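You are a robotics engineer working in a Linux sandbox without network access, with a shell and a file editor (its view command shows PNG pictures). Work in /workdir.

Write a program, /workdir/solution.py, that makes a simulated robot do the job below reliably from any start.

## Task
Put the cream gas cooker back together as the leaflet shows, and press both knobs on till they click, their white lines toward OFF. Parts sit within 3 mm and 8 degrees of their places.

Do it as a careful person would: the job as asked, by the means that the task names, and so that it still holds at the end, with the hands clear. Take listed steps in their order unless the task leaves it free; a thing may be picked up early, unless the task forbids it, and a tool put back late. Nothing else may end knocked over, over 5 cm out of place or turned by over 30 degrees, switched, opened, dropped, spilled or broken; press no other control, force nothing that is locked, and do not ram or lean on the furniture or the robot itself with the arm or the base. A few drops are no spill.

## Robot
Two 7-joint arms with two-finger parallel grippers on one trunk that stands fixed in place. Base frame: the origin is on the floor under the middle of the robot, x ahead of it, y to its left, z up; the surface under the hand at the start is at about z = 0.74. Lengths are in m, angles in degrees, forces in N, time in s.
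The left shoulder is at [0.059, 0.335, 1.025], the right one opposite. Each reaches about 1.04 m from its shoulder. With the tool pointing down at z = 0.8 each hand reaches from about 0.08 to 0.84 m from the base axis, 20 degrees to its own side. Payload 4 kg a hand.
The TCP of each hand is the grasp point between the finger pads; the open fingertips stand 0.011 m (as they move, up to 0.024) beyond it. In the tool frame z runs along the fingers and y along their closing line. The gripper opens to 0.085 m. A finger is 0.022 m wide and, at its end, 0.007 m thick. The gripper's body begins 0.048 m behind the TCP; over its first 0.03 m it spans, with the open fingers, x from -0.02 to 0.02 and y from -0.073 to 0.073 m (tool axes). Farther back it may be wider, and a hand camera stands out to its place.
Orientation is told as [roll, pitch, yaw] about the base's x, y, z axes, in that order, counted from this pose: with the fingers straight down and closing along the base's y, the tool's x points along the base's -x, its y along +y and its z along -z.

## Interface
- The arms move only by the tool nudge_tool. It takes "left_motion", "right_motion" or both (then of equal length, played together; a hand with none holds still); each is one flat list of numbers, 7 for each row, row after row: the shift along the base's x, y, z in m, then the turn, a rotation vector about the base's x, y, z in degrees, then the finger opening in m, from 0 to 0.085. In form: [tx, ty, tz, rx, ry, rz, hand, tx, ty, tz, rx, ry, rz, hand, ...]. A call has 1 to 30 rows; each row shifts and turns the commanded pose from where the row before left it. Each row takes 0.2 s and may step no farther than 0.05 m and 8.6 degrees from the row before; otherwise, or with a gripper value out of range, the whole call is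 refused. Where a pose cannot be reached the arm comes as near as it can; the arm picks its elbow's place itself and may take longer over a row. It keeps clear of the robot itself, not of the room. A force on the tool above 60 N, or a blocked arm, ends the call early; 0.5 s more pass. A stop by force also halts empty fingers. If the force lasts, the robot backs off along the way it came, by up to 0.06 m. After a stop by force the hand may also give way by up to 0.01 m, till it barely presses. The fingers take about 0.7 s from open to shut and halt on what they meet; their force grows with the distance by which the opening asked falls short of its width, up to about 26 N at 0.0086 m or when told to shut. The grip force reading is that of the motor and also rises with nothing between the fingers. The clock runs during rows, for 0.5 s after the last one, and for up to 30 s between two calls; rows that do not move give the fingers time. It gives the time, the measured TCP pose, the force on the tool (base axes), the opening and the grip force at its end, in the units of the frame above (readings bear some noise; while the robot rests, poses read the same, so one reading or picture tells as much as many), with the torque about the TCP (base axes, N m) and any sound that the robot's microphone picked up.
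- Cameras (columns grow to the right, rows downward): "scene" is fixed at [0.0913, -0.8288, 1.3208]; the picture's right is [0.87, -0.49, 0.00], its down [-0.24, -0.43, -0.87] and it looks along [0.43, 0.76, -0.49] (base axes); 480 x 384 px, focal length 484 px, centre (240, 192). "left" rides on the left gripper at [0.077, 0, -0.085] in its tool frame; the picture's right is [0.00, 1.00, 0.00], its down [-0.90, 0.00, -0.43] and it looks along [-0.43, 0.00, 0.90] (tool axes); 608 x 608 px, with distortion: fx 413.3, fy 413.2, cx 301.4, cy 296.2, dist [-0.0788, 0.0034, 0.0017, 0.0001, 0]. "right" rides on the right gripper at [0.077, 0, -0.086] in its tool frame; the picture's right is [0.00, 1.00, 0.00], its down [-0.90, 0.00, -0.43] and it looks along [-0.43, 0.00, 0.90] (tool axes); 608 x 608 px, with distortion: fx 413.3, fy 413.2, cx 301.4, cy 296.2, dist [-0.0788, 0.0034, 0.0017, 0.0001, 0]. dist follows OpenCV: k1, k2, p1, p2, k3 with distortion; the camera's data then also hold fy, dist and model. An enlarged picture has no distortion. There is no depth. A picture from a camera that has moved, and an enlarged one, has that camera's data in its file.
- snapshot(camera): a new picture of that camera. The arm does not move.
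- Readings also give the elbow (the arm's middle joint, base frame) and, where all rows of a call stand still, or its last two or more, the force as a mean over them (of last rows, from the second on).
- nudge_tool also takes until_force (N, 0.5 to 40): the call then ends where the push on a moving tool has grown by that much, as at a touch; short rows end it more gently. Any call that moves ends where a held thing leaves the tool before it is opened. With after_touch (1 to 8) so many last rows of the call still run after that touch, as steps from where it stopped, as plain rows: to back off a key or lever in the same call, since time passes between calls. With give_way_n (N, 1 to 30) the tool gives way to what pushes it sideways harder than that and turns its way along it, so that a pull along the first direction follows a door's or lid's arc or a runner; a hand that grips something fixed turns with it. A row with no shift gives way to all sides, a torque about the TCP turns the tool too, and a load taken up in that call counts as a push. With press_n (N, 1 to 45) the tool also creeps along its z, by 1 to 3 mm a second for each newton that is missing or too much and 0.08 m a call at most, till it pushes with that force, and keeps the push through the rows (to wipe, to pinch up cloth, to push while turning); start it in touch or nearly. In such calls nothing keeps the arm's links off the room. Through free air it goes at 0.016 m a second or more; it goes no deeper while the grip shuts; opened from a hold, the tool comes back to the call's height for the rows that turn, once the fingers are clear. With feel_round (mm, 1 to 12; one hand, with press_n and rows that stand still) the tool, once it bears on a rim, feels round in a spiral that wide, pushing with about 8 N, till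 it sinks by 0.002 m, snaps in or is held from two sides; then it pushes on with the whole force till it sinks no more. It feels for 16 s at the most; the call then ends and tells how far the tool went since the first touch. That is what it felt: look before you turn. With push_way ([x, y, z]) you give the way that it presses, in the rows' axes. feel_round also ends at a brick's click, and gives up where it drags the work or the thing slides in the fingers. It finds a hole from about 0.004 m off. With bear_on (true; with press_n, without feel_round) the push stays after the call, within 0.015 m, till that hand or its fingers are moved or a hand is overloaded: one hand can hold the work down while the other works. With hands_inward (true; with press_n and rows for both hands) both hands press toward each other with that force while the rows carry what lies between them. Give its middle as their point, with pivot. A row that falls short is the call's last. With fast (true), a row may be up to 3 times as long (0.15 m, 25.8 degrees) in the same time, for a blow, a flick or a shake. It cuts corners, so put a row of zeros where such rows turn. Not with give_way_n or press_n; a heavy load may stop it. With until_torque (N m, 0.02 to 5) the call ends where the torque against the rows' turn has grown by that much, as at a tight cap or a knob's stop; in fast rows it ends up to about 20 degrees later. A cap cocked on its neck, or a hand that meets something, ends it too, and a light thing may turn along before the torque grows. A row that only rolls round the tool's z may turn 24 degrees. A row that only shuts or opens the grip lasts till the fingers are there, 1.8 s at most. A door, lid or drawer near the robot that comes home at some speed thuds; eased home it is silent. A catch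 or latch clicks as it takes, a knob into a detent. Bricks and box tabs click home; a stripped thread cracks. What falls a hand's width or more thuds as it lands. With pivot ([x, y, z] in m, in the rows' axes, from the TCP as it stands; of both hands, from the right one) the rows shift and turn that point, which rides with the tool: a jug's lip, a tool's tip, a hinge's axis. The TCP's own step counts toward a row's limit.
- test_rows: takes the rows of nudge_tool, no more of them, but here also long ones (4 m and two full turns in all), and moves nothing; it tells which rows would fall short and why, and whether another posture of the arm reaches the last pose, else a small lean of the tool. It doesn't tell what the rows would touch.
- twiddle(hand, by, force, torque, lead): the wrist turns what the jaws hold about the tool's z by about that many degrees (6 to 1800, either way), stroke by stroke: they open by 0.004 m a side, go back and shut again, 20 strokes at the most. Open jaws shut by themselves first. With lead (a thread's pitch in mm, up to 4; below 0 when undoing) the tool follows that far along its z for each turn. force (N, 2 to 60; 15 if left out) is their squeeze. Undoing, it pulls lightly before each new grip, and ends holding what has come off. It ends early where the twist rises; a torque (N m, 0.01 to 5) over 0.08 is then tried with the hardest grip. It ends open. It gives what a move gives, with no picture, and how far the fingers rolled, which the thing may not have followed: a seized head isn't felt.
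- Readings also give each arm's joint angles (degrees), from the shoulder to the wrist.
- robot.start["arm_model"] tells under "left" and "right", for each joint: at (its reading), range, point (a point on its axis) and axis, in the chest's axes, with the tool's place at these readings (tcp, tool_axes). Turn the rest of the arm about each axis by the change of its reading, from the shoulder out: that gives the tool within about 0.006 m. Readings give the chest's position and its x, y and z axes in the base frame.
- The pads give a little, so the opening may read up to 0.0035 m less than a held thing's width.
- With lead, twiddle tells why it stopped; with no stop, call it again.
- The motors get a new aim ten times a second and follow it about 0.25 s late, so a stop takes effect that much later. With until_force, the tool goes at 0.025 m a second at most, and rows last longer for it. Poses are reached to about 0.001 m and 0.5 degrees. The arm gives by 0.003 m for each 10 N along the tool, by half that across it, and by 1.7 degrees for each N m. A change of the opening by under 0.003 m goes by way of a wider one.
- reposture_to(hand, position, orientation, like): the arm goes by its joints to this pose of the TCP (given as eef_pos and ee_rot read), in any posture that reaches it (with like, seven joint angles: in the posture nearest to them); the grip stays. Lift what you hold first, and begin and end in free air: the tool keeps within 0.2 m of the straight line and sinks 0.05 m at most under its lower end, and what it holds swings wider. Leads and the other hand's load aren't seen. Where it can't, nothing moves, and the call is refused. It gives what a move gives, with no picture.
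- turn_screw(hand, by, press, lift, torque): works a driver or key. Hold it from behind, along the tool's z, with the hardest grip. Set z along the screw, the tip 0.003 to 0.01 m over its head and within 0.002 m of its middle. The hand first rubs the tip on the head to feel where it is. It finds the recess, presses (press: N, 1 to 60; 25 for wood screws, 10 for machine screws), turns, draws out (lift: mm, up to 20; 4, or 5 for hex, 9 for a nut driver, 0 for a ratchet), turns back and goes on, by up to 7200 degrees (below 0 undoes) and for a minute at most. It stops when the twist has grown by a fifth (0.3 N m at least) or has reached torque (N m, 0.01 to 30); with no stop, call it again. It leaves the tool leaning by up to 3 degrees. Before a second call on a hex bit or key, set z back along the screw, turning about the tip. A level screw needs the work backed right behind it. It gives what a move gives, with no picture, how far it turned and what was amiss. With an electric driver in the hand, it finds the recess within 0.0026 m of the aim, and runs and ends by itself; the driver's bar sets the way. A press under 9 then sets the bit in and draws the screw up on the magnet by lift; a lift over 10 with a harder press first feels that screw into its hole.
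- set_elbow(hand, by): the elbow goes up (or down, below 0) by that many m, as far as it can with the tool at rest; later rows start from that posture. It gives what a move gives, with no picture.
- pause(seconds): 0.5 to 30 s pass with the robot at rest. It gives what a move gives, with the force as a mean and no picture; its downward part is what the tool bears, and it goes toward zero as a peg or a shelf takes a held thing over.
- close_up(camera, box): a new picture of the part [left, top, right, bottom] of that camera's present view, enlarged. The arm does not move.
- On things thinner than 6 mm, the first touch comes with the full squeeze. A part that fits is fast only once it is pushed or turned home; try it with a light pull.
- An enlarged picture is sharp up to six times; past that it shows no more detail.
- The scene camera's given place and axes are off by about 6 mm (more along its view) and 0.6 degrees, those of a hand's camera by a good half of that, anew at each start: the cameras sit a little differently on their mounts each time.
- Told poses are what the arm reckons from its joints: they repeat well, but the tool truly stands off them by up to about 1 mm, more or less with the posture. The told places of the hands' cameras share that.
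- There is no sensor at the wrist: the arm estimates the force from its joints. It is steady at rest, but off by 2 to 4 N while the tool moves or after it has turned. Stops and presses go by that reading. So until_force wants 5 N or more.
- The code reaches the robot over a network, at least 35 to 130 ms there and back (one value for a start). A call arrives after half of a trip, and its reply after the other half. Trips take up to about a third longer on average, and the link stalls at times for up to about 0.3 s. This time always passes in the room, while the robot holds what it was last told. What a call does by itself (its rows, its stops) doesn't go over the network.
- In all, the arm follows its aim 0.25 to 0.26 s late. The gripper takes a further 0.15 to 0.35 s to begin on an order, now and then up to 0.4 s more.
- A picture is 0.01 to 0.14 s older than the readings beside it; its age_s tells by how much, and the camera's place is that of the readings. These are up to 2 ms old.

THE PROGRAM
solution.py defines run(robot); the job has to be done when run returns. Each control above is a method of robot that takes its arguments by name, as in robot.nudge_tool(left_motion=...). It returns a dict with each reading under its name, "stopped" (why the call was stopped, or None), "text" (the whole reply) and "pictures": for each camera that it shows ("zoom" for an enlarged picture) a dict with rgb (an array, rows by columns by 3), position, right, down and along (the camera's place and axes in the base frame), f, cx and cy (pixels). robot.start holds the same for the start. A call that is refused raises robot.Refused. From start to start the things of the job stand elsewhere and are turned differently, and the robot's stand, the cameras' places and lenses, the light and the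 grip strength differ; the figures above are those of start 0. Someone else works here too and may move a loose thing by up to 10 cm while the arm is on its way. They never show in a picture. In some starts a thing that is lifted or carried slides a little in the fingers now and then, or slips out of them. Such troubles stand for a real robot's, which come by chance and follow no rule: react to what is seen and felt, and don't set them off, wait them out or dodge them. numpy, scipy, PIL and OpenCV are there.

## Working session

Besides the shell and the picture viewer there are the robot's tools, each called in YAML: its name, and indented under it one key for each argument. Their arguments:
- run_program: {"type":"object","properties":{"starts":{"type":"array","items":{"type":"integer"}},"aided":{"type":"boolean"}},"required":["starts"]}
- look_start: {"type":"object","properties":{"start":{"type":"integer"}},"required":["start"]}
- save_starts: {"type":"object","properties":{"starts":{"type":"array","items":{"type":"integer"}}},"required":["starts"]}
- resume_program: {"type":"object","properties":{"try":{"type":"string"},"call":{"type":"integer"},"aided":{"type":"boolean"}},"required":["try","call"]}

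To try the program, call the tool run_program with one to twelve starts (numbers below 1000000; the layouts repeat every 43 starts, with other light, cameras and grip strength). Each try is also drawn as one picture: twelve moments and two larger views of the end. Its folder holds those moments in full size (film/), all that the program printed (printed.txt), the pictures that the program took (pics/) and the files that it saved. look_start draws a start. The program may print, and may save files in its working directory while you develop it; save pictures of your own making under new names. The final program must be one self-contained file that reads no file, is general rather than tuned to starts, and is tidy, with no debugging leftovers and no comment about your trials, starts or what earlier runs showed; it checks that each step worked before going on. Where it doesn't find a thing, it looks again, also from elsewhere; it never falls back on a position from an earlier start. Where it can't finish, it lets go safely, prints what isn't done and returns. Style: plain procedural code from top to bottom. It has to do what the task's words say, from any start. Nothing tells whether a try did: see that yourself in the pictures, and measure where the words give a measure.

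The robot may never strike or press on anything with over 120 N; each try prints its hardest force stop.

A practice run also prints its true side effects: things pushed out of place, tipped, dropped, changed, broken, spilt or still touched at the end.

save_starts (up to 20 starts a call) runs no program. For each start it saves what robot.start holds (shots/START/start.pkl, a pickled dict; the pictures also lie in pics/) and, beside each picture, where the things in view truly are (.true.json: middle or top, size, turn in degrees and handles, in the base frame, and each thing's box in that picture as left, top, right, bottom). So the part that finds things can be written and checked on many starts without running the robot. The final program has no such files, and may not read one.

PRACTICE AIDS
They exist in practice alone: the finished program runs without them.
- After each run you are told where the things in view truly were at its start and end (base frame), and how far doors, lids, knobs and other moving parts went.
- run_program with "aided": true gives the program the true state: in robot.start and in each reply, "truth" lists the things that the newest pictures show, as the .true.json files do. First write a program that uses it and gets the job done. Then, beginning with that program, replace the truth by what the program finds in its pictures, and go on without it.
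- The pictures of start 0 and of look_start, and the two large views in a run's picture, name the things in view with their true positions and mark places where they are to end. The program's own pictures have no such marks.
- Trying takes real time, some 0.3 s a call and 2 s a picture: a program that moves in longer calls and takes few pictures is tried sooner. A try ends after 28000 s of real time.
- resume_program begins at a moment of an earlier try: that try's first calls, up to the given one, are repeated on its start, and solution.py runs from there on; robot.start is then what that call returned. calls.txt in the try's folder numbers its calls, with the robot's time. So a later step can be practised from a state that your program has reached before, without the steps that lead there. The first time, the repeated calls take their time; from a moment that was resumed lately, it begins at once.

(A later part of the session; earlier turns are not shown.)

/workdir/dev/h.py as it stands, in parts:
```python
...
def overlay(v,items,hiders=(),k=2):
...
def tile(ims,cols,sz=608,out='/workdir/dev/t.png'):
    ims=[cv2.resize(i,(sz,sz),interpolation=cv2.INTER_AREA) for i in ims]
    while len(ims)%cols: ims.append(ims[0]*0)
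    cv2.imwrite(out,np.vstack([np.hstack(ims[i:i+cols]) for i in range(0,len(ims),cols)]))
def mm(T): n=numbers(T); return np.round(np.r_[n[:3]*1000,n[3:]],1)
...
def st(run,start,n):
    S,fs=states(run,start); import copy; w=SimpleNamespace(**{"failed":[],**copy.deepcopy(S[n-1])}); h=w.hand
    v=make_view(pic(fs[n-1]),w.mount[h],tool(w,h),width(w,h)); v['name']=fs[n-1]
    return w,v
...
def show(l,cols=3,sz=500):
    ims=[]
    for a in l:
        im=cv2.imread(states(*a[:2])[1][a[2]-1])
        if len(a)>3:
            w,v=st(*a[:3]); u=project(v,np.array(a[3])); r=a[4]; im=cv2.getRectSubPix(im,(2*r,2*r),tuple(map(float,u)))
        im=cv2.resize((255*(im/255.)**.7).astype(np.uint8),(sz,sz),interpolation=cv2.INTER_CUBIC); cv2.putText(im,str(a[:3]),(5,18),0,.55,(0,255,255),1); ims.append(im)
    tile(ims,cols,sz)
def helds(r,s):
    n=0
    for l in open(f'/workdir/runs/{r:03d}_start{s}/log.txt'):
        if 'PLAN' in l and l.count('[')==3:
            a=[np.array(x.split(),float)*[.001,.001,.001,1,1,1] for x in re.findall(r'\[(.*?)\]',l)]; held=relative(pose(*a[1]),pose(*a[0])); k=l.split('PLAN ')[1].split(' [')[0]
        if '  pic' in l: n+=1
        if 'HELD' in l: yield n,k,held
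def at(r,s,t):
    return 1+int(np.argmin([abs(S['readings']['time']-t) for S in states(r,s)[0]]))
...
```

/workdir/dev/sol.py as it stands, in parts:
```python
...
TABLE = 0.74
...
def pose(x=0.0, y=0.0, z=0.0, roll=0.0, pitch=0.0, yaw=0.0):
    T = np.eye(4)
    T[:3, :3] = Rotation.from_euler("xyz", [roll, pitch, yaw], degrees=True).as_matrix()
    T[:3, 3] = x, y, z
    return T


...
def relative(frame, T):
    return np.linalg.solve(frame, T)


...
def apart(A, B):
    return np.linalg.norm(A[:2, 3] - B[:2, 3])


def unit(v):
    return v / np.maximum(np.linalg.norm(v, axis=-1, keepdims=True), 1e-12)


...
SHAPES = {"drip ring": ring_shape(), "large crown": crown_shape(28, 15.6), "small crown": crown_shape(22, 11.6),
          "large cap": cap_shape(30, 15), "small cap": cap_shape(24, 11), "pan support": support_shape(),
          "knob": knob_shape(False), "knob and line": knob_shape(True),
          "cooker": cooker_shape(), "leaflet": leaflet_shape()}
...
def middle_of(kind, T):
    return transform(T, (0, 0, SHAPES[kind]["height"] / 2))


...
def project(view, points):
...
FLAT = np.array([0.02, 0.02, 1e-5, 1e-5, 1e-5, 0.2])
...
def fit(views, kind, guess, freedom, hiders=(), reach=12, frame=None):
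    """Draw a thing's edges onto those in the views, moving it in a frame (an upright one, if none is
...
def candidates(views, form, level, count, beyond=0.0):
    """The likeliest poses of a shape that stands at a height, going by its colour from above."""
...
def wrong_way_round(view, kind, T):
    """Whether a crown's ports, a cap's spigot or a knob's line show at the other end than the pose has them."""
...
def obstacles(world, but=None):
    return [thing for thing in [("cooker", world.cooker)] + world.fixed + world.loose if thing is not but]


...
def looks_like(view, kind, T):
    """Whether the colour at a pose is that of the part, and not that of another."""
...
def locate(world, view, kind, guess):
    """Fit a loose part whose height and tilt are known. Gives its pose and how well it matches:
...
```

run_program:
  starts: [55,56,57,61,62,63,64,65,66,67,68,69]

```text
start 55: the program ran to its end; ended at 488 s after 215 calls; force stops 0; side effects: none; picture: runs/026_start55/film.png
truly, at the start (base frame, m): steel drip ring middle [0.552, 0.24, 0.749], turned -67.0 degrees; large brass burner crown middle [0.576, -0.417, 0.75], turned 176.0 degrees; large black burner cap middle [0.633, 0.442, 0.748], turned -106.0 degrees; iron pan support middle [0.759, 0.257, 0.765], turned -106.0 degrees; steel drip ring middle [0.536, -0.245, 0.749], turned -118.0 degrees; small brass burner crown middle [0.549, 0.382, 0.75], turned 157.0 degrees; small black burner cap middle [0.676, -0.418, 0.748], turned 171.0 degrees; iron pan support middle [0.726, -0.264, 0.765], turned -23.0 degrees; green cooker knob middle [0.815, 0.4, 0.751], turned 0.0 degrees; green cooker knob middle [0.763, -0.436, 0.751], turned 40.0 degrees
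truly, at the end (base frame, m): steel drip ring middle [0.691, 0.083, 0.804], turned 15.0 degrees; large brass burner crown middle [0.69, 0.083, 0.811], turned -95.0 degrees; large black burner cap middle [0.69, 0.083, 0.822], turned -125.0 degrees; iron pan support middle [0.69, 0.083, 0.82], turned 180.0 degrees; steel drip ring middle [0.691, -0.083, 0.804], turned 151.0 degrees; small brass burner crown middle [0.69, -0.083, 0.811], turned 151.0 degrees; small black burner cap middle [0.69, -0.083, 0.822], turned -159.0 degrees; iron pan support middle [0.69, -0.082, 0.82], turned 0.0 degrees; green cooker knob middle [0.577, 0.083, 0.809], turned -85.0 degrees; green cooker knob middle [0.577, -0.083, 0.809], turned -87.0 degrees

start 56: the program ran to its end; ended at 442 s after 201 calls; force stops 0; side effects: none; picture: runs/026_start56/film.png
truly, at the start (base frame, m): steel drip ring middle [0.345, 0.28, 0.749], turned -99.0 degrees; large brass burner crown middle [0.319, -0.368, 0.75], turned -64.0 degrees; large black burner cap middle [0.399, 0.431, 0.748], turned 138.0 degrees; iron pan support middle [0.55, 0.311, 0.765], turned -79.0 degrees; steel drip ring middle [0.322, -0.212, 0.749], turned 180.0 degrees; small brass burner crown middle [0.308, 0.107, 0.75], turned -146.0 degrees; small black burner cap middle [0.485, -0.385, 0.748], turned -97.0 degrees; iron pan support middle [0.562, -0.253, 0.765], turned -79.0 degrees; green cooker knob middle [0.313, 0.402, 0.751], turned -19.0 degrees; green cooker knob middle [0.436, -0.29, 0.751], turned 51.0 degrees; cooker leaflet middle [0.779, -0.051, 0.873], turned -95.0 degrees
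truly, at the end (base frame, m): steel drip ring middle [0.489, 0.133, 0.804], turned -111.0 degrees; large brass burner crown middle [0.49, 0.133, 0.811], turned 98.0 degrees; large black burner cap middle [0.49, 0.133, 0.822], turned 98.0 degrees; iron pan support middle [0.49, 0.133, 0.82], turned -90.0 degrees; steel drip ring middle [0.49, -0.033, 0.804], turned -171.0 degrees; small black burner cap middle [0.49, -0.033, 0.822], turned -58.0 degrees; iron pan support middle [0.49, -0.033, 0.82], turned -90.0 degrees; green cooker knob middle [0.377, 0.133, 0.809], turned -90.0 degrees; green cooker knob middle [0.377, -0.033, 0.809], turned -90.0 degrees

start 57: the program ran to its end; ended at 430 s after 200 calls; force stops 0; side effects: none; picture: runs/026_start57/film.png
truly, at the start (base frame, m): steel drip ring middle [0.458, 0.292, 0.749], turned 113.0 degrees; large brass burner crown middle [0.848, -0.213, 0.75], turned -27.0 degrees; large black burner cap middle [0.475, 0.472, 0.748], turned -106.0 degrees; iron pan support middle [0.654, 0.314, 0.765], turned -79.0 degrees; steel drip ring middle [0.438, -0.276, 0.749], turned -169.0 degrees; small brass burner crown middle [0.396, 0.434, 0.75], turned -100.0 degrees; small black burner cap middle [0.549, -0.325, 0.748], turned 172.0 degrees; iron pan support middle [0.683, -0.216, 0.765], turned -104.0 degrees; green cooker knob middle [0.586, 0.468, 0.751], turned 96.0 degrees; green cooker knob middle [0.445, -0.384, 0.751], turned 52.0 degrees
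truly, at the end (base frame, m): steel drip ring middle [0.59, 0.133, 0.804], turned 111.0 degrees; large brass burner crown middle [0.59, 0.133, 0.811], turned 64.0 degrees; large black burner cap middle [0.59, 0.133, 0.822], turned -137.0 degrees; iron pan support middle [0.591, 0.133, 0.82], turned -90.0 degrees; steel drip ring middle [0.59, -0.033, 0.804], turned 162.0 degrees; small brass burner crown middle [0.591, -0.033, 0.811], turned -153.0 degrees; small black burner cap middle [0.59, -0.033, 0.822], turned -159.0 degrees; iron pan support middle [0.59, -0.033, 0.82], turned -90.0 degrees; green cooker knob middle [0.477, 0.133, 0.809], turned -90.0 degrees; green cooker knob middle [0.477, -0.033, 0.809], turned -89.0 degrees

start 61: the program ran to its end; ended at 424 s after 200 calls; force stops 0; side effects: none; picture: runs/026_start61/film.png
truly, at the start (base frame, m): steel drip ring middle [0.418, 0.237, 0.749], turned -83.0 degrees; large brass burner crown middle [0.508, -0.429, 0.75], turned -17.0 degrees; large black burner cap middle [0.558, 0.438, 0.748], turned -113.0 degrees; iron pan support middle [0.635, 0.288, 0.765], turned -85.0 degrees; steel drip ring middle [0.381, -0.26, 0.749], turned 98.0 degrees; small brass burner crown middle [0.362, 0.355, 0.75], turned -135.0 degrees; small black burner cap middle [0.712, -0.385, 0.748], turned -169.0 degrees; iron pan support middle [0.568, -0.279, 0.765], turned -61.0 degrees; green cooker knob middle [0.429, 0.35, 0.751], turned -99.0 degrees; green cooker knob middle [0.631, -0.43, 0.751], turned 19.0 degrees; cooker leaflet middle [0.853, -0.108, 0.873], turned -92.0 degrees
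truly, at the end (base frame, m): steel drip ring middle [0.541, 0.083, 0.804], turned -96.0 degrees; large brass burner crown middle [0.54, 0.082, 0.811], turned 25.0 degrees; large black burner cap middle [0.54, 0.082, 0.822], turned -143.0 degrees; iron pan support middle [0.54, 0.083, 0.82], turned -90.0 degrees; steel drip ring middle [0.54, -0.083, 0.804], turned 108.0 degrees; small brass burner crown middle [0.54, -0.083, 0.811], turned 91.0 degrees; small black burner cap middle [0.539, -0.083, 0.822], turned -139.0 degrees; iron pan support middle [0.54, -0.083, 0.82], turned -90.0 degrees; green cooker knob middle [0.427, 0.083, 0.809], turned -89.0 degrees; green cooker knob middle [0.427, -0.083, 0.809], turned -90.0 degrees

start 62: the program ran to its end; ended at 529 s after 247 calls; force stops 0; side effects: none; picture: runs/026_start62/film.png
truly, at the start (base frame, m): steel drip ring middle [0.469, 0.291, 0.749], turned -170.0 degrees; large brass burner crown middle [0.525, -0.326, 0.75], turned 179.0 degrees; large black burner cap middle [0.55, 0.487, 0.748], turned 85.0 degrees; iron pan support middle [0.684, 0.336, 0.765], turned -104.0 degrees; steel drip ring middle [0.451, -0.197, 0.749], turned -62.0 degrees; small brass burner crown middle [0.406, 0.409, 0.75], turned -72.0 degrees; small black burner cap middle [0.615, -0.36, 0.748], turned 63.0 degrees; iron pan support middle [0.697, -0.239, 0.765], turned 180.0 degrees; green cooker knob middle [0.691, 0.053, 0.751], turned -28.0 degrees; green cooker knob middle [0.456, -0.345, 0.751], turned 164.0 degrees
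truly, at the end (base frame, m): steel drip ring middle [0.591, 0.133, 0.804], turned 172.0 degrees; large brass burner crown middle [0.59, 0.133, 0.811], turned 166.0 degrees; large black burner cap middle [0.59, 0.133, 0.822], turned 53.0 degrees; iron pan support middle [0.59, 0.132, 0.82], turned -90.0 degrees; steel drip ring middle [0.589, -0.034, 0.804], turned -118.0 degrees; small brass burner crown middle [0.59, -0.033, 0.811], turned -106.0 degrees; small black burner cap middle [0.591, -0.033, 0.822], turned 100.0 degrees; iron pan support middle [0.59, -0.034, 0.82], turned 180.0 degrees; green cooker knob middle [0.477, 0.133, 0.809], turned -89.0 degrees; green cooker knob middle [0.477, -0.033, 0.809], turned -90.0 degrees

start 63: the program ran to its end; ended at 438 s after 206 calls; force stops 0; side effects: none; picture: runs/026_start63/film.png
truly, at the start (base frame, m): steel drip ring middle [0.456, 0.291, 0.749], turned 172.0 degrees; large brass burner crown middle [0.461, -0.359, 0.75], turned 63.0 degrees; large black burner cap middle [0.573, 0.441, 0.748], turned -87.0 degrees; iron pan support middle [0.662, 0.302, 0.765], turned -103.0 degrees; steel drip ring middle [0.42, -0.219, 0.749], turned -91.0 degrees; small brass burner crown middle [0.447, 0.444, 0.75], turned -27.0 degrees; small black burner cap middle [0.609, -0.376, 0.748], turned 15.0 degrees; iron pan support middle [0.654, -0.228, 0.765], turned -177.0 degrees; green cooker knob middle [0.676, 0.423, 0.751], turned -2.0 degrees; green cooker knob middle [0.367, -0.317, 0.751], turned 67.0 degrees
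truly, at the end (base frame, m): steel drip ring middle [0.591, 0.132, 0.804], turned 158.0 degrees; large brass burner crown middle [0.59, 0.133, 0.811], turned 149.0 degrees; large black burner cap middle [0.591, 0.133, 0.822], turned -117.0 degrees; iron pan support middle [0.59, 0.133, 0.82], turned -90.0 degrees; steel drip ring middle [0.59, -0.033, 0.804], turned -135.0 degrees; small brass burner crown middle [0.59, -0.033, 0.811], turned -70.0 degrees; small black burner cap middle [0.591, -0.033, 0.822], turned 50.0 degrees; iron pan support middle [0.59, -0.033, 0.82], turned -180.0 degrees; green cooker knob middle [0.477, 0.133, 0.809], turned -90.0 degrees; green cooker knob middle [0.477, -0.033, 0.809], turned -90.0 degrees

start 64: the program ran to its end; ended at 461 s after 201 calls; force stops 0; side effects: none; picture: runs/026_start64/film.png
truly, at the start (base frame, m): steel drip ring middle [0.496, 0.255, 0.749], turned -105.0 degrees; large brass burner crown middle [0.517, -0.379, 0.75], turned 54.0 degrees; large black burner cap middle [0.626, 0.376, 0.748], turned 55.0 degrees; iron pan support middle [0.694, 0.243, 0.765], turned 87.0 degrees; steel drip ring middle [0.522, -0.241, 0.749], turned 59.0 degrees; small brass burner crown middle [0.469, 0.4, 0.75], turned -171.0 degrees; small black burner cap middle [0.697, -0.418, 0.748], turned -62.0 degrees; iron pan support middle [0.731, -0.258, 0.765], turned -69.0 degrees; green cooker knob middle [0.814, 0.422, 0.751], turned 109.0 degrees; green cooker knob middle [0.875, -0.268, 0.751], turned -14.0 degrees
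truly, at the end (base frame, m): steel drip ring middle [0.64, 0.083, 0.804], turned -41.0 degrees; large brass burner crown middle [0.64, 0.083, 0.811], turned 25.0 degrees; large black burner cap middle [0.641, 0.083, 0.822], turned 34.0 degrees; iron pan support middle [0.64, 0.082, 0.82], turned 90.0 degrees; steel drip ring middle [0.64, -0.083, 0.804], turned 2.0 degrees; small brass burner crown middle [0.64, -0.083, 0.811], turned -141.0 degrees; small black burner cap middle [0.64, -0.082, 0.822], turned -31.0 degrees; iron pan support middle [0.64, -0.082, 0.82], turned 0.0 degrees; green cooker knob middle [0.527, 0.083, 0.809], turned -90.0 degrees; green cooker knob middle [0.527, -0.083, 0.809], turned -90.0 degrees

start 65: the program ran to its end; ended at 465 s after 201 calls; force stops 0; side effects: none; picture: runs/026_start65/film.png
truly, at the start (base frame, m): steel drip ring middle [0.537, 0.281, 0.749], turned -95.0 degrees; large brass burner crown middle [0.574, -0.391, 0.75], turned -141.0 degrees; large black burner cap middle [0.661, 0.434, 0.748], turned 128.0 degrees; iron pan support middle [0.748, 0.274, 0.765], turned 155.0 degrees; steel drip ring middle [0.553, -0.259, 0.749], turned -13.0 degrees; small brass burner crown middle [0.556, 0.431, 0.75], turned 145.0 degrees; small black burner cap middle [0.479, -0.427, 0.748], turned -23.0 degrees; iron pan support middle [0.744, -0.27, 0.765], turned -68.0 degrees; green cooker knob middle [0.792, 0.409, 0.751], turned -12.0 degrees; green cooker knob middle [0.665, -0.409, 0.751], turned -171.0 degrees
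truly, at the end (base frame, m): steel drip ring middle [0.691, 0.083, 0.804], turned -11.0 degrees; large brass burner crown middle [0.69, 0.083, 0.811], turned -124.0 degrees; large black burner cap middle [0.69, 0.082, 0.822], turned 98.0 degrees; iron pan support middle [0.691, 0.082, 0.82], turned 90.0 degrees; steel drip ring middle [0.691, -0.083, 0.804], turned -97.0 degrees; small brass burner crown middle [0.69, -0.082, 0.811], turned 54.0 degrees; small black burner cap middle [0.69, -0.083, 0.822], turned -3.0 degrees; iron pan support middle [0.69, -0.083, 0.82], turned 0.0 degrees; green cooker knob middle [0.577, 0.083, 0.809], turned -90.0 degrees; green cooker knob middle [0.577, -0.083, 0.809], turned -90.0 degrees

start 66: the program ran to its end; ended at 524 s after 235 calls; force stops 0; side effects: none; picture: runs/026_start66/film.png
truly, at the start (base frame, m): steel drip ring middle [0.433, 0.29, 0.749], turned -86.0 degrees; large brass burner crown middle [0.572, -0.442, 0.75], turned -95.0 degrees; large black burner cap middle [0.513, 0.443, 0.748], turned -94.0 degrees; iron pan support middle [0.623, 0.287, 0.765], turned 108.0 degrees; steel drip ring middle [0.49, -0.306, 0.749], turned -89.0 degrees; small brass burner crown middle [0.411, 0.133, 0.75], turned 56.0 degrees; small black burner cap middle [0.458, -0.424, 0.748], turned 134.0 degrees; iron pan support middle [0.65, -0.272, 0.765], turned 0.0 degrees; green cooker knob middle [0.719, 0.419, 0.751], turned -58.0 degrees; green cooker knob middle [0.363, -0.318, 0.751], turned -87.0 degrees
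truly, at the end (base frame, m): steel drip ring middle [0.59, 0.083, 0.804], turned -65.0 degrees; large brass burner crown middle [0.59, 0.083, 0.811], turned -34.0 degrees; large black burner cap middle [0.59, 0.083, 0.822], turned -123.0 degrees; iron pan support middle [0.59, 0.082, 0.82], turned 90.0 degrees; steel drip ring middle [0.59, -0.083, 0.804], turned -65.0 degrees; small brass burner crown middle [0.59, -0.083, 0.811], turned -5.0 degrees; small black burner cap middle [0.591, -0.082, 0.822], turned 152.0 degrees; iron pan support middle [0.591, -0.084, 0.82], turned 0.0 degrees; green cooker knob middle [0.477, 0.083, 0.809], turned -89.0 degrees; green cooker knob middle [0.477, -0.083, 0.809], turned -90.0 degrees

start 67: the program ran to its end; ended at 473 s after 207 calls; force stops 0; side effects: none; picture: runs/026_start67/film.png
truly, at the start (base frame, m): steel drip ring middle [0.547, 0.285, 0.749], turned -91.0 degrees; large brass burner crown middle [0.534, -0.399, 0.75], turned -151.0 degrees; large black burner cap middle [0.627, 0.436, 0.748], turned 2.0 degrees; iron pan support middle [0.751, 0.25, 0.765], turned -99.0 degrees; steel drip ring middle [0.588, -0.279, 0.749], turned -173.0 degrees; small brass burner crown middle [0.526, 0.434, 0.75], turned 148.0 degrees; small black burner cap middle [0.641, -0.394, 0.748], turned -49.0 degrees; iron pan support middle [0.787, -0.299, 0.765], turned -77.0 degrees; green cooker knob middle [0.724, 0.423, 0.751], turned -179.0 degrees; green cooker knob middle [0.81, -0.448, 0.751], turned 6.0 degrees
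truly, at the end (base frame, m): steel drip ring middle [0.691, 0.083, 0.804], turned -10.0 degrees; large brass burner crown middle [0.69, 0.083, 0.811], turned -73.0 degrees; large black burner cap middle [0.689, 0.082, 0.822], turned -27.0 degrees; iron pan support middle [0.69, 0.083, 0.82], turned -180.0 degrees; steel drip ring middle [0.69, -0.083, 0.804], turned 165.0 degrees; small brass burner crown middle [0.69, -0.083, 0.811], turned 62.0 degrees; small black burner cap middle [0.69, -0.083, 0.822], turned -26.0 degrees; iron pan support middle [0.69, -0.083, 0.82], turned 0.0 degrees; green cooker knob middle [0.577, 0.083, 0.809], turned -89.0 degrees; green cooker knob middle [0.577, -0.083, 0.809], turned -89.0 degrees

start 68: the program ran to its end; ended at 423 s after 205 calls; force stops 0; side effects: none; picture: runs/026_start68/film.png
truly, at the start (base frame, m): steel drip ring middle [0.441, 0.266, 0.749], turned 172.0 degrees; large brass burner crown middle [0.656, -0.424, 0.75], turned 158.0 degrees; large black burner cap middle [0.47, 0.443, 0.748], turned -17.0 degrees; iron pan support middle [0.632, 0.307, 0.765], turned -96.0 degrees; steel drip ring middle [0.368, -0.257, 0.749], turned -92.0 degrees; small brass burner crown middle [0.331, 0.089, 0.75], turned -92.0 degrees; small black burner cap middle [0.405, -0.408, 0.748], turned -127.0 degrees; iron pan support middle [0.594, -0.259, 0.765], turned -74.0 degrees; green cooker knob middle [0.339, 0.35, 0.751], turned -73.0 degrees; green cooker knob middle [0.498, -0.414, 0.751], turned 111.0 degrees
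truly, at the end (base frame, m): steel drip ring middle [0.54, 0.082, 0.804], turned 143.0 degrees; large brass burner crown middle [0.54, 0.083, 0.811], turned -162.0 degrees; large black burner cap middle [0.54, 0.083, 0.822], turned -59.0 degrees; iron pan support middle [0.541, 0.082, 0.82], turned -90.0 degrees; steel drip ring middle [0.541, -0.083, 0.804], turned -68.0 degrees; small brass burner crown middle [0.54, -0.083, 0.811], turned -123.0 degrees; small black burner cap middle [0.54, -0.083, 0.822], turned -87.0 degrees; iron pan support middle [0.54, -0.083, 0.82], turned -90.0 degrees; green cooker knob middle [0.427, 0.083, 0.809], turned -90.0 degrees; green cooker knob middle [0.427, -0.083, 0.809], turned -90.0 degrees

start 69: the program ran to its end; ended at 508 s after 234 calls; force stops 0; side effects: none; picture: runs/026_start69/film.png
truly, at the start (base frame, m): steel drip ring middle [0.546, 0.248, 0.749], turned 165.0 degrees; large brass burner crown middle [0.527, -0.411, 0.75], turned 148.0 degrees; large black burner cap middle [0.584, 0.443, 0.748], turned 22.0 degrees; iron pan support middle [0.729, 0.263, 0.765], turned -69.0 degrees; steel drip ring middle [0.497, -0.267, 0.749], turned 173.0 degrees; small brass burner crown middle [0.447, 0.408, 0.75], turned -50.0 degrees; small black burner cap middle [0.818, -0.323, 0.748], turned -108.0 degrees; iron pan support middle [0.678, -0.262, 0.765], turned -78.0 degrees; green cooker knob middle [0.782, 0.397, 0.751], turned -21.0 degrees; green cooker knob middle [0.445, -0.404, 0.751], turned -178.0 degrees
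truly, at the end (base frame, m): steel drip ring middle [0.641, 0.082, 0.804], turned -135.0 degrees; large brass burner crown middle [0.64, 0.082, 0.811], turned -115.0 degrees; large black burner cap middle [0.64, 0.083, 0.822], turned 38.0 degrees; iron pan support middle [0.641, 0.083, 0.82], turned -90.0 degrees; steel drip ring middle [0.64, -0.083, 0.804], turned 116.0 degrees; small brass burner crown middle [0.64, -0.083, 0.811], turned -155.0 degrees; small black burner cap middle [0.639, -0.083, 0.822], turned -11.0 degrees; iron pan support middle [0.64, -0.083, 0.82], turned -90.0 degrees; green cooker knob middle [0.527, 0.083, 0.809], turned -89.0 degrees; green cooker knob middle [0.527, -0.083, 0.809], turned -91.0 degrees
```

```bash
cd /workdir/dev; python3 sm.py 26 26 | uniq | grep -v "stray?" | cut -c1-130; awk '/PLAN knob/{p=1} p' ../runs/026_start55/log.txt | grep -v "  pic" | cut -c1-165; cat > t29.py <<'E'
from h import *
H=[n for n,k,held in helds(26,55) if k=='knob']
show([(26,55,n+d) for n in H[:2] for d in (-1,0,1)],3)
E
python3 t29.py
```

```text
== 026_start61 plans 10 pics 49 search 2 
== 026_start57 plans 10 pics 49 search 2 
  84.7   HELD drip ring [0.5 1.4 -5.9 0.8 0.5 -0.2] 0.75 0.72
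 368.5   PRESS [479.3 -35.3 827.1 0.3 -5.8 140.8] [-4.1, 0.5, 6.3] ['snap']
== 026_start55 plans 11 pics 53 search 2 
 359.3   HELD pan support [0 -0.4 -0.9 -0.1 -4.3 -0.1] 0.91 0.76
 380.1   GONE knob [763.2 -434.7 740 0 0 129.1]
 380.1   NEW knob [818.5 -366.7 740 0 0 130.9]
 452.2   HELD knob [2.4 -0.8 -3.5 0.1 -1.6 0.9] 0.85 0.84
 459.4   DOWN [0.7 -0.4 4.4 0.2 -0.2 0.3] [-0.8, 0.9, 0.8] True []
 461.8   HELD knob [0 -0.4 -1.3 -0.9 -8.1 1.1] 0.92 0.74
 464.6   HELD knob [-0.2 -0.3 -1.1 -0.7 -8.2 1.1] 0.92 0.74
 473.2   PRESS [571.7 87.7 826.8 0.1 30.6 139.7] [1.8, -3.4, 4.5] ['snap']
== 026_start56 plans 10 pics 50 search 3 
== 026_start68 plans 10 pics 51 search 4 
== 026_start62 plans 12 pics 64 search 11 
  77.2   GONE knob [453.2 -345.3 740 0 0 -104.6]
  77.2   GONE large crown [521.9 -326.6 740 0 0 -2.3]
 105.6   GONE drip ring [452.6 -196.6 740 0 0 1.7]
 212.8   | stopped in row 7 (left hand): the held thing left the tool; the commanded pose is now the measured one [406.4 408.6 893
 223.5   NEW small crown [408.7 407.7 740 0 0 2.6]
 374.5   | stopped in row 7 (left hand): the held thing left the tool; the commanded pose is now the measured one [693.6 373.0 907
 384.7   NEW pan support [686.2 338.1 740 0 0 -14.2]
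 476.0 PLAN knob [692.1 54.0 740 0 0 62.0] 6.8 True left 41 [695.2 54.1 779.4 0 5.0 -178.0] [479.0 130 837.4 0 5.0 119.7]
== 026_start67 plans 11 pics 52 search 3 
 245.8   GONE small cap [639.9 -394.6 740 0 0 -0.2]
 245.8   NEW small cap [641.8 -344.4 740 0 0 -0.8]
== 026_start64 plans 10 pics 49 search 2 
== 026_start66 plans 11 pics 63 search 14 
 280.7   GONE large crown [572.0 -441.2 740 0 0 1.0]
 280.7   NEW large crown [629.4 -397.8 740 0 0 -0.8]
 305.7   HELD large crown [0.3 -0.8 -7.4 0.3 -1.3 0] 0.9 0.88
== 026_start63 plans 12 pics 52 search 2 
 227.8   GONE small cap [609.4 -376.1 740 0 0 -2.0]
 227.8   NEW small cap [664.1 -349.3 740 0 0 -0.4]
 232.4   GONE small cap [664.1 -349.3 740 0 0 -0.4]
 232.4   NEW small cap [695.6 -333.6 740 0 0 -0.3]
== 026_start65 plans 10 pics 49 search 2 
 410.3   PRESS [576.7 -83.3 826.7 0.1 0.5 -21.6] [2.2, -0.1, 4.6] ['snap']
 450.7   PRESS [574.6 85.2 827.5 0.2 11.1 139.5] [-1.3, 1.2, 5.3] ['snap']
== 026_start69 plans 11 pics 59 search 7 
 250.6   HELD small cap [-2.3 -1.0 -7.5 0.3 -0.1 -0.1] 0.84 0.67
 281.7   | heard: thud
 281.7   | stopped in row 7 (left hand): the held thing left the tool; the commanded pose is now the measured one [582.6 439.7 894
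 329.2 !! stray large cap [569.5 456.3 736.1 1.6 -1.3 -1.6] 2 0.88 -4.4
 335.1 !! stray large cap [567.7 454.4 739.8 -0.8 0.2 -3.8] 1 0.8 -0.5
 456.2   PRESS [527.6 -82.9 825.7 0.2 0.1 -31.1] [0.5, -1.1, 4.8] ['snap']
 494.6   PRESS [523.4 85.1 827.8 -0.6 11.9 141.1] [-3.5, -0.8, 4.0] ['snap']
 371.1 PLAN knob [763.2 -435.5 740.0 -0.0 0.0 129.9] 0.79 True right 50 [762.1 -432.5 769.3 0.0 -12.0 -70.1] [579.5 -83.0 827.3 0.0 -12.0 159.9]
 376.1   at right [762.1 -432.5 892.0 0.0 -12.0 -70.1] J [ -3  61   0  34  11  79 111]
 376.1     loc knob [763.2 -434.7 740.0 -0.0 0.0 129.1] 0.94 1.0 True
 380.1     loc knob [818.5 -366.7 740.0 0.0 -0.0 130.9] 0.94 1.0 True
 380.1   GONE knob [763.2 -434.7 740.0 -0.0 0.0 129.1]
 380.1   NEW knob [818.5 -366.7 740.0 0.0 -0.0 130.9]
 380.1 PLAN knob [818.5 -366.7 740.0 0.0 -0.0 130.9] 1.24 True right 50 [814.7 -362.3 770.0 -0.0 -22.0 -49.1] [582.3 -81.9 828.0 0.0 -22.0 179.9]
 384.7   at right [814.7 -362.3 892.0 -0.0 -22.0 -49.1] J [  4  61   0  36  19  69 121]
 384.7     loc knob [817.7 -366.3 740.0 0.0 -0.0 131.0] 0.89 1.0 True
 389.4     loc knob [818.0 -366.3 740.0 -0.0 -0.0 130.9] 0.95 1.0 True
 394.8   GRIP knob [-0.4 0.3 0.6 0.1 -0.5 0.3] 0.0319 31.2 [0.6, -0.7, -1.2]
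 401.7   at right [609.6 -210.2 957.1 0.4 -6.8 -116.8] J [15 41  0 62  5 80 47]
 405.9   at right [582.3 -81.9 897.6 0.0 -22.0 179.9] J [ 21  62   0  34  -8 103 -21]
 405.9   HELD knob [0.0 0.3 0.2 -2.5 0.4 -2.4] 0.79 0.76
 405.9   HOB [0.5 -0.2 0.5 0.1 -0.0 0.0] 0.87 0.16
 413.3   | heard: snap
 413.3   DOWN [0.2 0.3 0.5 -0.5 0.1 0.1] [2.0, -1.6, 5.5] False ['snap']
 416.7   HOB [0.7 -0.1 0.3 0.1 0.0 0.0] 0.89 0.09
 416.7   SEATED? knob [-0.4 -0.2 -0.3 0.0 -0.0 2.5] 0.91 0.94
 416.7 PLAN knob [814.9 400.6 740.0 -0.0 -0.0 90.0] 1.35 True left 50 [811.2 396.1 770.0 -0.0 22.0 -130.0] [572.4 87.8 828.0 0.0 22.0 139.9]
 424.6   at right [380.0 -360.0 1020.0 0.0 -0.0 -90.0] J [ -8   4  -2 107   0  68  95]
 434.6   at left [811.2 396.1 892.0 -0.0 22.0 -130.0] J [  1  60   0  39  18  67 -56]
 434.6     loc knob [814.2 400.3 740.0 -0.0 -0.0 90.0] 0.87 1.0 True
 438.7     loc knob [814.4 400.2 740.0 -0.0 -0.0 89.6] 0.87 1.0 True
 444.0   GRIP knob [-0.1 -0.2 -0.0 -0.2 0.0 0.3] 0.0319 31.0 [-0.4, 0.2, -0.2]
 449.1   at left [622.6 203.9 973.3 2.0 16.6 -178.5] J [ 13  28   0  85   2  49 -16]
 452.2   at left [572.4 87.8 897.0 0.0 22.0 139.9] J [ 21  30   0  99 -15  30  31]
 452.2   HELD knob [2.4 -0.8 -3.5 0.1 -1.6 0.9] 0.85 0.84
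 452.2   HOB [0.3 -0.2 0.0 0.1 0.0 -0.1] 0.94 0.09
 459.4   DOWN [0.7 -0.4 4.4 0.2 -0.2 0.3] [-0.8, 0.9, 0.8] True []
 461.8   at left [573.8 85.9 900.4 -0.3 23.6 139.5] J [ 20  30   0 100 -14  28  30]
 461.8   HELD knob [0.0 -0.4 -1.3 -0.9 -8.1 1.1] 0.92 0.74
 461.8   HOB [0.1 -0.3 0.1 0.0 0.1 -0.1] 0.95 0.11
 464.6   at left [571.0 88.8 897.3 0.7 30.1 139.9] J [ 19  28   0 107 -37  18  54]
 464.6   HELD knob [-0.2 -0.3 -1.1 -0.7 -8.2 1.1] 0.92 0.74
 464.6   HOB [0.1 -0.5 0.1 0.1 -0.0 -0.1] 0.88 0.15
 472.2   DOWN [0.9 -0.5 -0.7 0.1 0.3 0.3] [3.5, -3.5, 3.1] False []
 473.2   | heard: snap
 473.2   PRESS [571.7 87.7 826.8 0.1 30.6 139.7] [1.8, -3.4, 4.5] ['snap']
 476.9   HOB [-0.0 -0.1 0.1 0.1 0.0 -0.0] 0.92 0.16
 476.9   SEATED? knob [-0.0 -0.1 -0.3 0.0 0.0 4.7] 1.0 1.0
 483.4   at left [674.7 56.5 1015.8 -0.0 12.0 105.0] J [ 19  49   0  36 -10  87  55]
 483.4   HOB [0.0 -0.2 0.1 0.1 0.0 -0.1] 0.91 0.17
 483.4   SEATED? pan support [-0.5 0.7 -0.1 0.0 -0.0 -0.1] 0.82 0.68
 483.4   HOB [0.2 -0.2 0.2 0.0 0.0 -0.1] 0.91 0.17
 483.4   SEATED? pan support [-0.4 0.3 -0.0 0.0 -0.0 -0.3] 0.87 0.95
 488.2   at left [380.0 360.0 1020.0 0.0 -0.0 90.0] J [ -4   4   1 107   0  68  95]
```

View /workdir/dev/t.png

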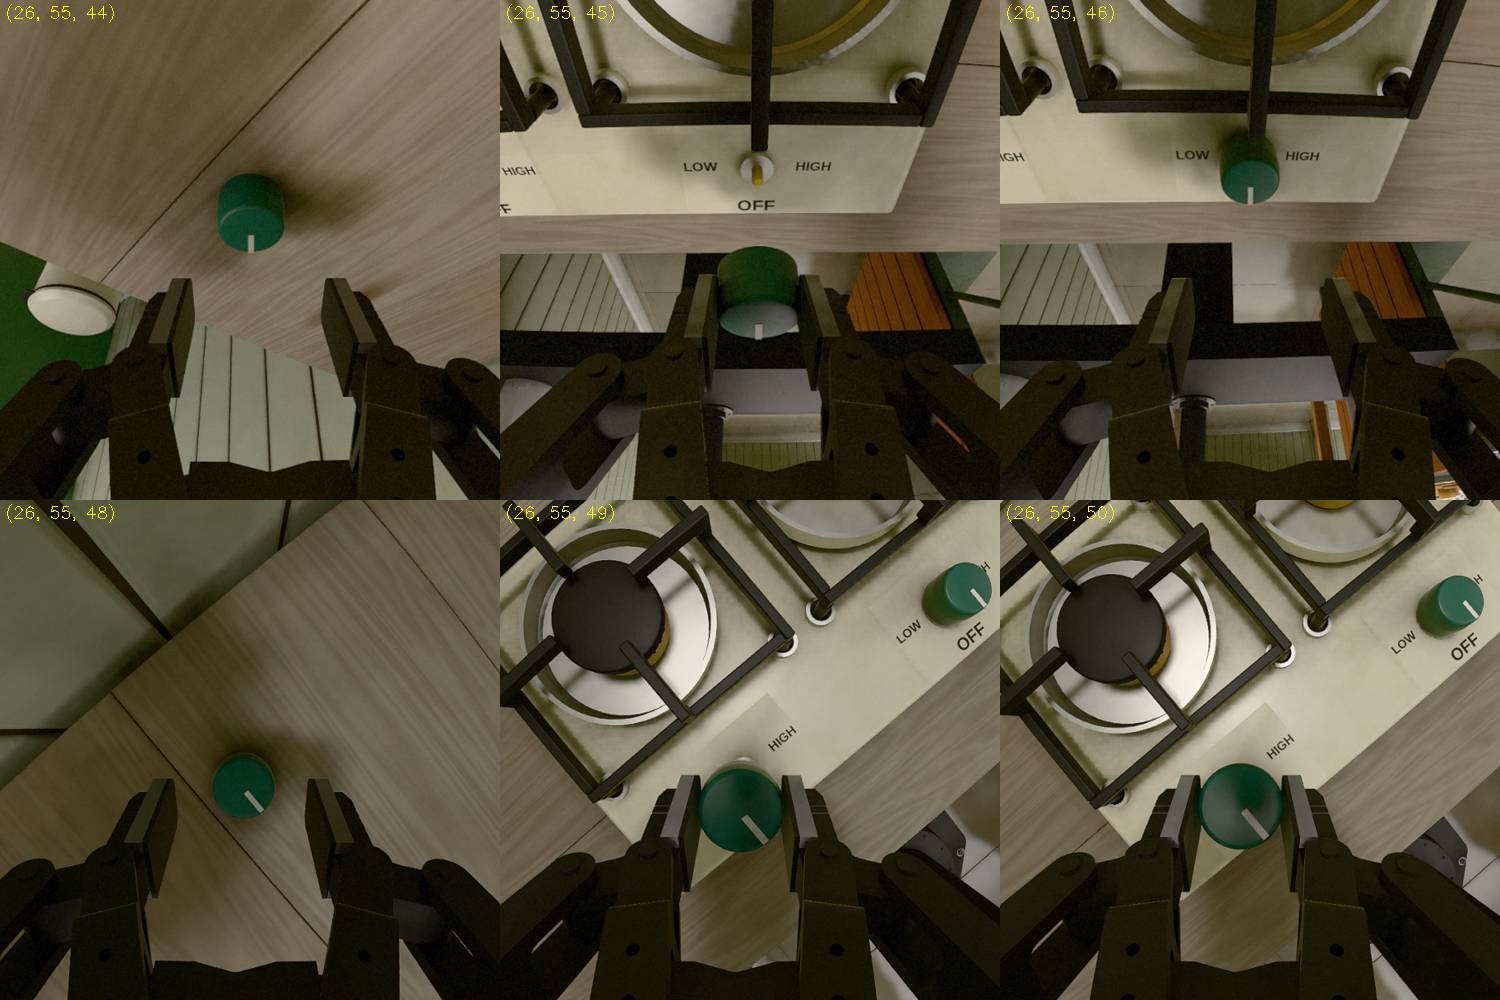

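```bash
cd /workdir/dev; awk '$1<=112' ../runs/026_start62/log.txt | grep "SEARCH\|GONE\|NEW\|CAL\|loc" | cut -c1-110 | tail -42; echo; grep SEARCH ../runs/026_start66/log.txt | cut -c1-80 | tail -13;  awk '$1>=281 && $1<=330' ../runs/026_start69/log.txt | grep -v "  at\|HOB"| cut -c1-120; cat > t30.py <<'E'
from h import *
show([(26,62,at(26,62,77.2)),(26,62,at(26,62,105.6)),(26,69,at(26,69,294)),(26,66,9),(26,66,10),(26,66,12)],3)
E
python3 t30.py
```

```text
  55.3   NEW small crown [407.4 407.6 740.0 0.0 0.0 -2.7]
  55.3   NEW drip ring [469.7 290.6 740.0 -0.0 -0.0 -1.4]
  55.3   NEW pan support [684.9 335.8 740.0 0.0 0.0 -14.0]
  55.3 SEARCH ['knob', 'knob']
  63.0     loc knob [453.2 -345.3 740.0 0.0 -0.0 -104.6] 0.98 1.0 True
  63.0     loc drip ring [449.8 -197.7 740.0 -0.0 0.0 1.7] 0.92 1.0 True
  63.0     loc large crown [521.9 -326.6 740.0 0.0 -0.0 -2.3] 0.96 0.86 True
  63.0 SEARCH ['knob', 'knob']
  69.4     loc small crown [405.7 407.8 740.0 0.0 0.0 -2.8] 0.97 1.0 True
  69.4     loc drip ring [468.8 291.2 740.0 -0.0 -0.0 -9.6] 0.82 1.0 True
  69.4 SEARCH ['knob', 'knob']
  77.2     loc knob [456.0 -341.8 740.0 0.0 -0.0 -110.6] 0.94 1.0 True
  77.2     loc large crown [525.0 -323.3 740.0 0.0 0.0 1.1] 0.92 1.0 True
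  77.2     loc small cap [614.6 -358.9 740.0 0.0 0.0 0.4] 0.99 1.0 True
  77.2     loc pan support [697.8 -238.0 740.0 0.0 0.0 -0.7] 0.9 1.0 True
  77.2   GONE knob [453.2 -345.3 740.0 0.0 -0.0 -104.6]
  77.2   GONE large crown [521.9 -326.6 740.0 0.0 -0.0 -2.3]
  77.2   NEW knob [456.0 -341.8 740.0 0.0 -0.0 -110.6]
  77.2   NEW large crown [525.0 -323.3 740.0 0.0 0.0 1.1]
  77.2 SEARCH ['knob', 'knob']
  83.6     loc small cap [613.3 -361.8 740.0 0.0 0.0 0.1] 1.0 1.0 True
  83.6     loc knob [456.1 -344.7 740.0 0.0 -0.0 -107.3] 0.96 1.0 True
  83.6     loc large crown [524.4 -326.3 740.0 0.0 0.0 3.4] 0.9 1.0 True
  83.6     loc drip ring [452.6 -196.6 740.0 -0.0 0.0 1.7] 1.0 0.85 True
  83.6 SEARCH ['knob', 'knob']
  91.1     loc drip ring [468.9 289.2 740.0 -0.0 -0.0 -10.7] 0.79 0.66 True
  91.1     loc large cap [551.3 485.6 740.0 -0.0 -0.0 1.2] 0.86 1.0 True
  91.1     loc pan support [685.1 334.7 740.0 -0.0 0.0 -14.1] 0.89 1.0 True
  91.1     loc drip ring [468.9 289.2 740.0 0.0 0.0 -0.7] 0.79 0.66 True
  91.1 SEARCH ['knob', 'knob']
  97.8     loc large cap [551.4 487.5 740.0 -0.0 -0.0 1.7] 1.0 1.0 True
  97.8     loc drip ring [470.2 291.0 740.0 -0.0 -0.0 -10.7] 1.0 0.85 True
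  97.8     loc small crown [407.3 408.4 740.0 0.0 0.0 -0.9] 0.8 1.0 True
  97.8 SEARCH ['knob', 'knob']
 105.6     loc small cap [611.3 -358.6 740.0 0.0 0.0 -0.0] 1.0 1.0 True
 105.6     loc drip ring [448.9 -194.3 740.0 0.0 0.0 -0.3] 0.83 0.77 True
 105.6     loc large crown [522.2 -323.4 740.0 -0.0 0.0 2.8] 0.8 0.93 True
 105.6     loc pan support [694.6 -238.5 740.0 0.0 0.0 -0.6] 0.95 0.8 True
 105.6     loc knob [692.1 54.0 740.0 0.0 -0.0 62.0] 0.86 0.98 True
 105.6   GONE drip ring [452.6 -196.6 740.0 -0.0 0.0 1.7]
 105.6   NEW knob [692.1 54.0 740.0 0.0 -0.0 62.0]
 105.6   NEW drip ring [448.9 -194.3 740.0 0.0 0.0 -0.3]

  49.5 SEARCH ['drip ring', 'drip ring', 'small crown', 'small cap', 'large cap'
  57.8 SEARCH ['small crown', 'small cap']
  65.5 SEARCH ['small crown']
  71.9 SEARCH ['small crown']
  80.3 SEARCH ['small crown']
  87.1 SEARCH ['small crown']
  94.7 SEARCH ['small crown']
 101.8 SEARCH ['small crown']
 110.6 SEARCH ['small crown']
 115.8 SEARCH ['small crown']
 121.6 SEARCH ['small crown']
 126.0 SEARCH ['small crown']
 135.7 SEARCH ['small crown']
 281.7   | heard: thud
 281.7   | stopped in row 7 (left hand): the held thing left the tool; the commanded pose is now the measured one [582.6
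 289.7   pic 31 left 0.0851
 289.7   SEATED? small cap [-0.4 0.9 -0.1 -0.0 0.0 -0.8] 0.88 1.0
 289.7   SEATED? large crown [0.2 -0.7 -0.1 -0.0 0.0 -2.4] 0.82 0.8
 289.7 SEARCH ['large cap']
 291.7   pic 32 left 0.0851
 291.7     loc knob [783.1 393.6 740.0 -0.0 -0.0 69.9] 0.89 1.0 True
 291.7     loc pan support [728.8 261.3 740.0 -0.0 -0.0 21.0] 0.95 0.79 True
 291.7   stray? large cap [369.7 -67.1 747.9 -2.2 -2.2 0.0] 0.35 9
 291.7 SEARCH ['large cap']
 296.2   pic 33 left 0.0851
 296.2     loc pan support [728.5 261.6 740.0 -0.0 -0.0 20.9] 0.92 0.71 True
 296.2   stray? large cap [827.7 258.8 755.4 -174.0 89.4 39.0] 0.42 9
 296.2 SEARCH ['large cap']
 302.7   pic 34 left 0.0851
 302.7     loc pan support [728.8 262.1 740.0 -0.0 -0.0 20.8] 0.97 0.74 True
 302.7   stray? large cap [367.5 26.1 740.9 3.0 -0.9 0.4] 0.48 6
 302.7 SEARCH ['large cap']
 313.8   pic 35 right 0.0851
 313.8     loc pan support [676.5 -261.9 740.0 -0.0 -0.0 11.7] 0.96 0.92 True
 313.8   stray? large cap [441.0 -390.5 753.9 -149.5 62.7 -69.3] 0.57 6
 313.8 SEARCH ['large cap']
 322.5   pic 36 left 0.0851
 322.5   stray? large cap [570.1 453.8 736.1 -0.0 -8.5 0.1] 0.94 9
 329.2   pic 37 left 0.0851
 329.2 !! stray large cap [569.5 456.3 736.1 1.6 -1.3 -1.6] 2 0.88 -4.4
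```

View /workdir/dev/t.png

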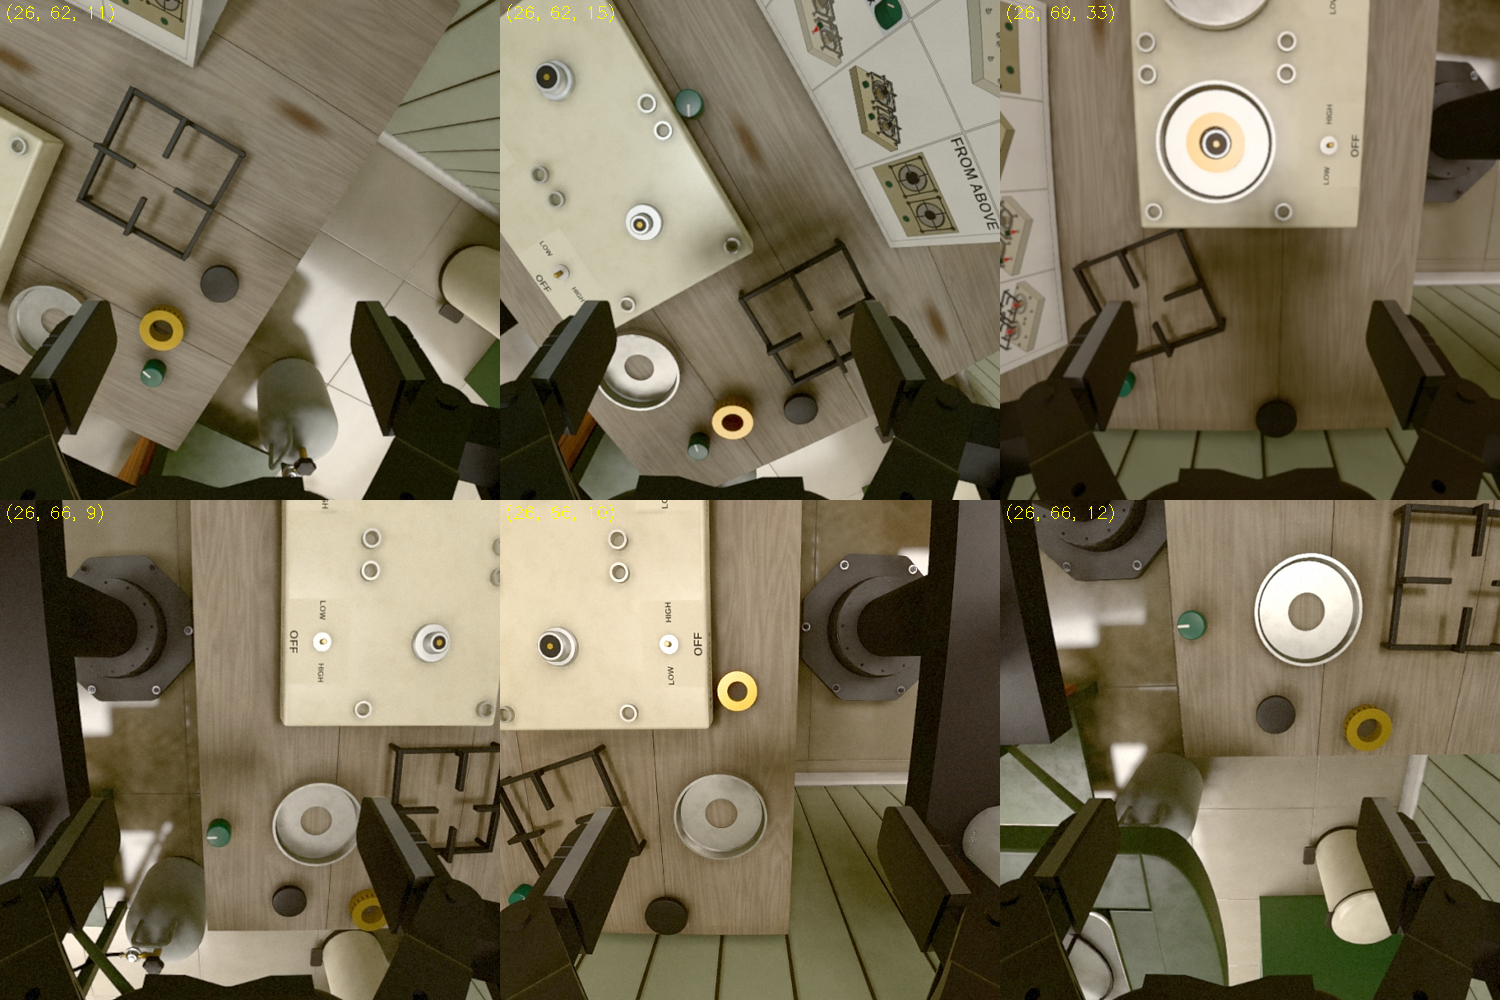

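```bash
cd /workdir/dev; cat > t31.py <<'E'
from h import *
ims=[]
for s,n,k,p in ((66,10,'small crown',(.411,.133)),(66,8,'small crown',(.411,.133)),(69,32,'large cap',(.568,.454)),(69,36,'large cap',(.568,.454)),(66,7,'small cap',(.458,-.424))):
    w,v=st(26,s,n); g=pose(*p,TABLE)
    print(s,n,[round(apart(c,g)*1000) for c in candidates([v],SHAPES[k],TABLE,8)])
    T,m,sh=fit([v],k,g,FLAT,obstacles(w)); print(mm(T),m,sh,wrong_way_round(v,k,T),looks_like(v,k,T),unit(relative(T,v['pose'])[:3,3]))
    c=min(candidates([v],SHAPES[k],TABLE,8),key=lambda c:apart(c,g)); print(locate(w,v,k,c)[1])
    im=overlay(v,[(k,T)],k=6); u=project(v,middle_of(k,T))*6
    ims.append(cv2.getRectSubPix(im,(700,700),tuple(map(float,u))))
tile(ims,3,450)
E
python3 t31.py
```

```text
66 10 [3, 257, 188, 244, 201, 291, 297, 27]
[410.6 132.6 740.    0.   -0.   -0.7] 0.6282051282051282 1.0 False True [-0.02 -0.08  1.  ]
    loc small crown [410.6 132.6 760.0 -180.0 -0.0 -1.4] 0.63 1.0 True
None
66 8 [362, 372, 283, 224, 384, 316, 235, 341]
[411. 133. 740.   0.  -0.   0.] 0.0 0.0 False False [0.39 0.34 0.86]
0
69 32 [556, 474, 440, 380, 419, 336, 564, 277]
[569.2 452.5 740.    0.   -0.   -0.4] 0.975 0.5263157894736842 False True [ 0.13 -0.66  0.74]
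None
69 36 [389, 16, 439, 628, 292, 614, 510, 230]
[568.1 452.4 740.    0.    0.    0.4] 0.75 0.6842105263157895 False True [-0.22 -0.63  0.74]
None
66 7 [279, 140, 137, 133, 74, 316, 123, 411]
[ 457.3 -424.5  740.    -0.     0.     0.8] 1.0 1.0 False True [0.31 0.29 0.91]
0
```

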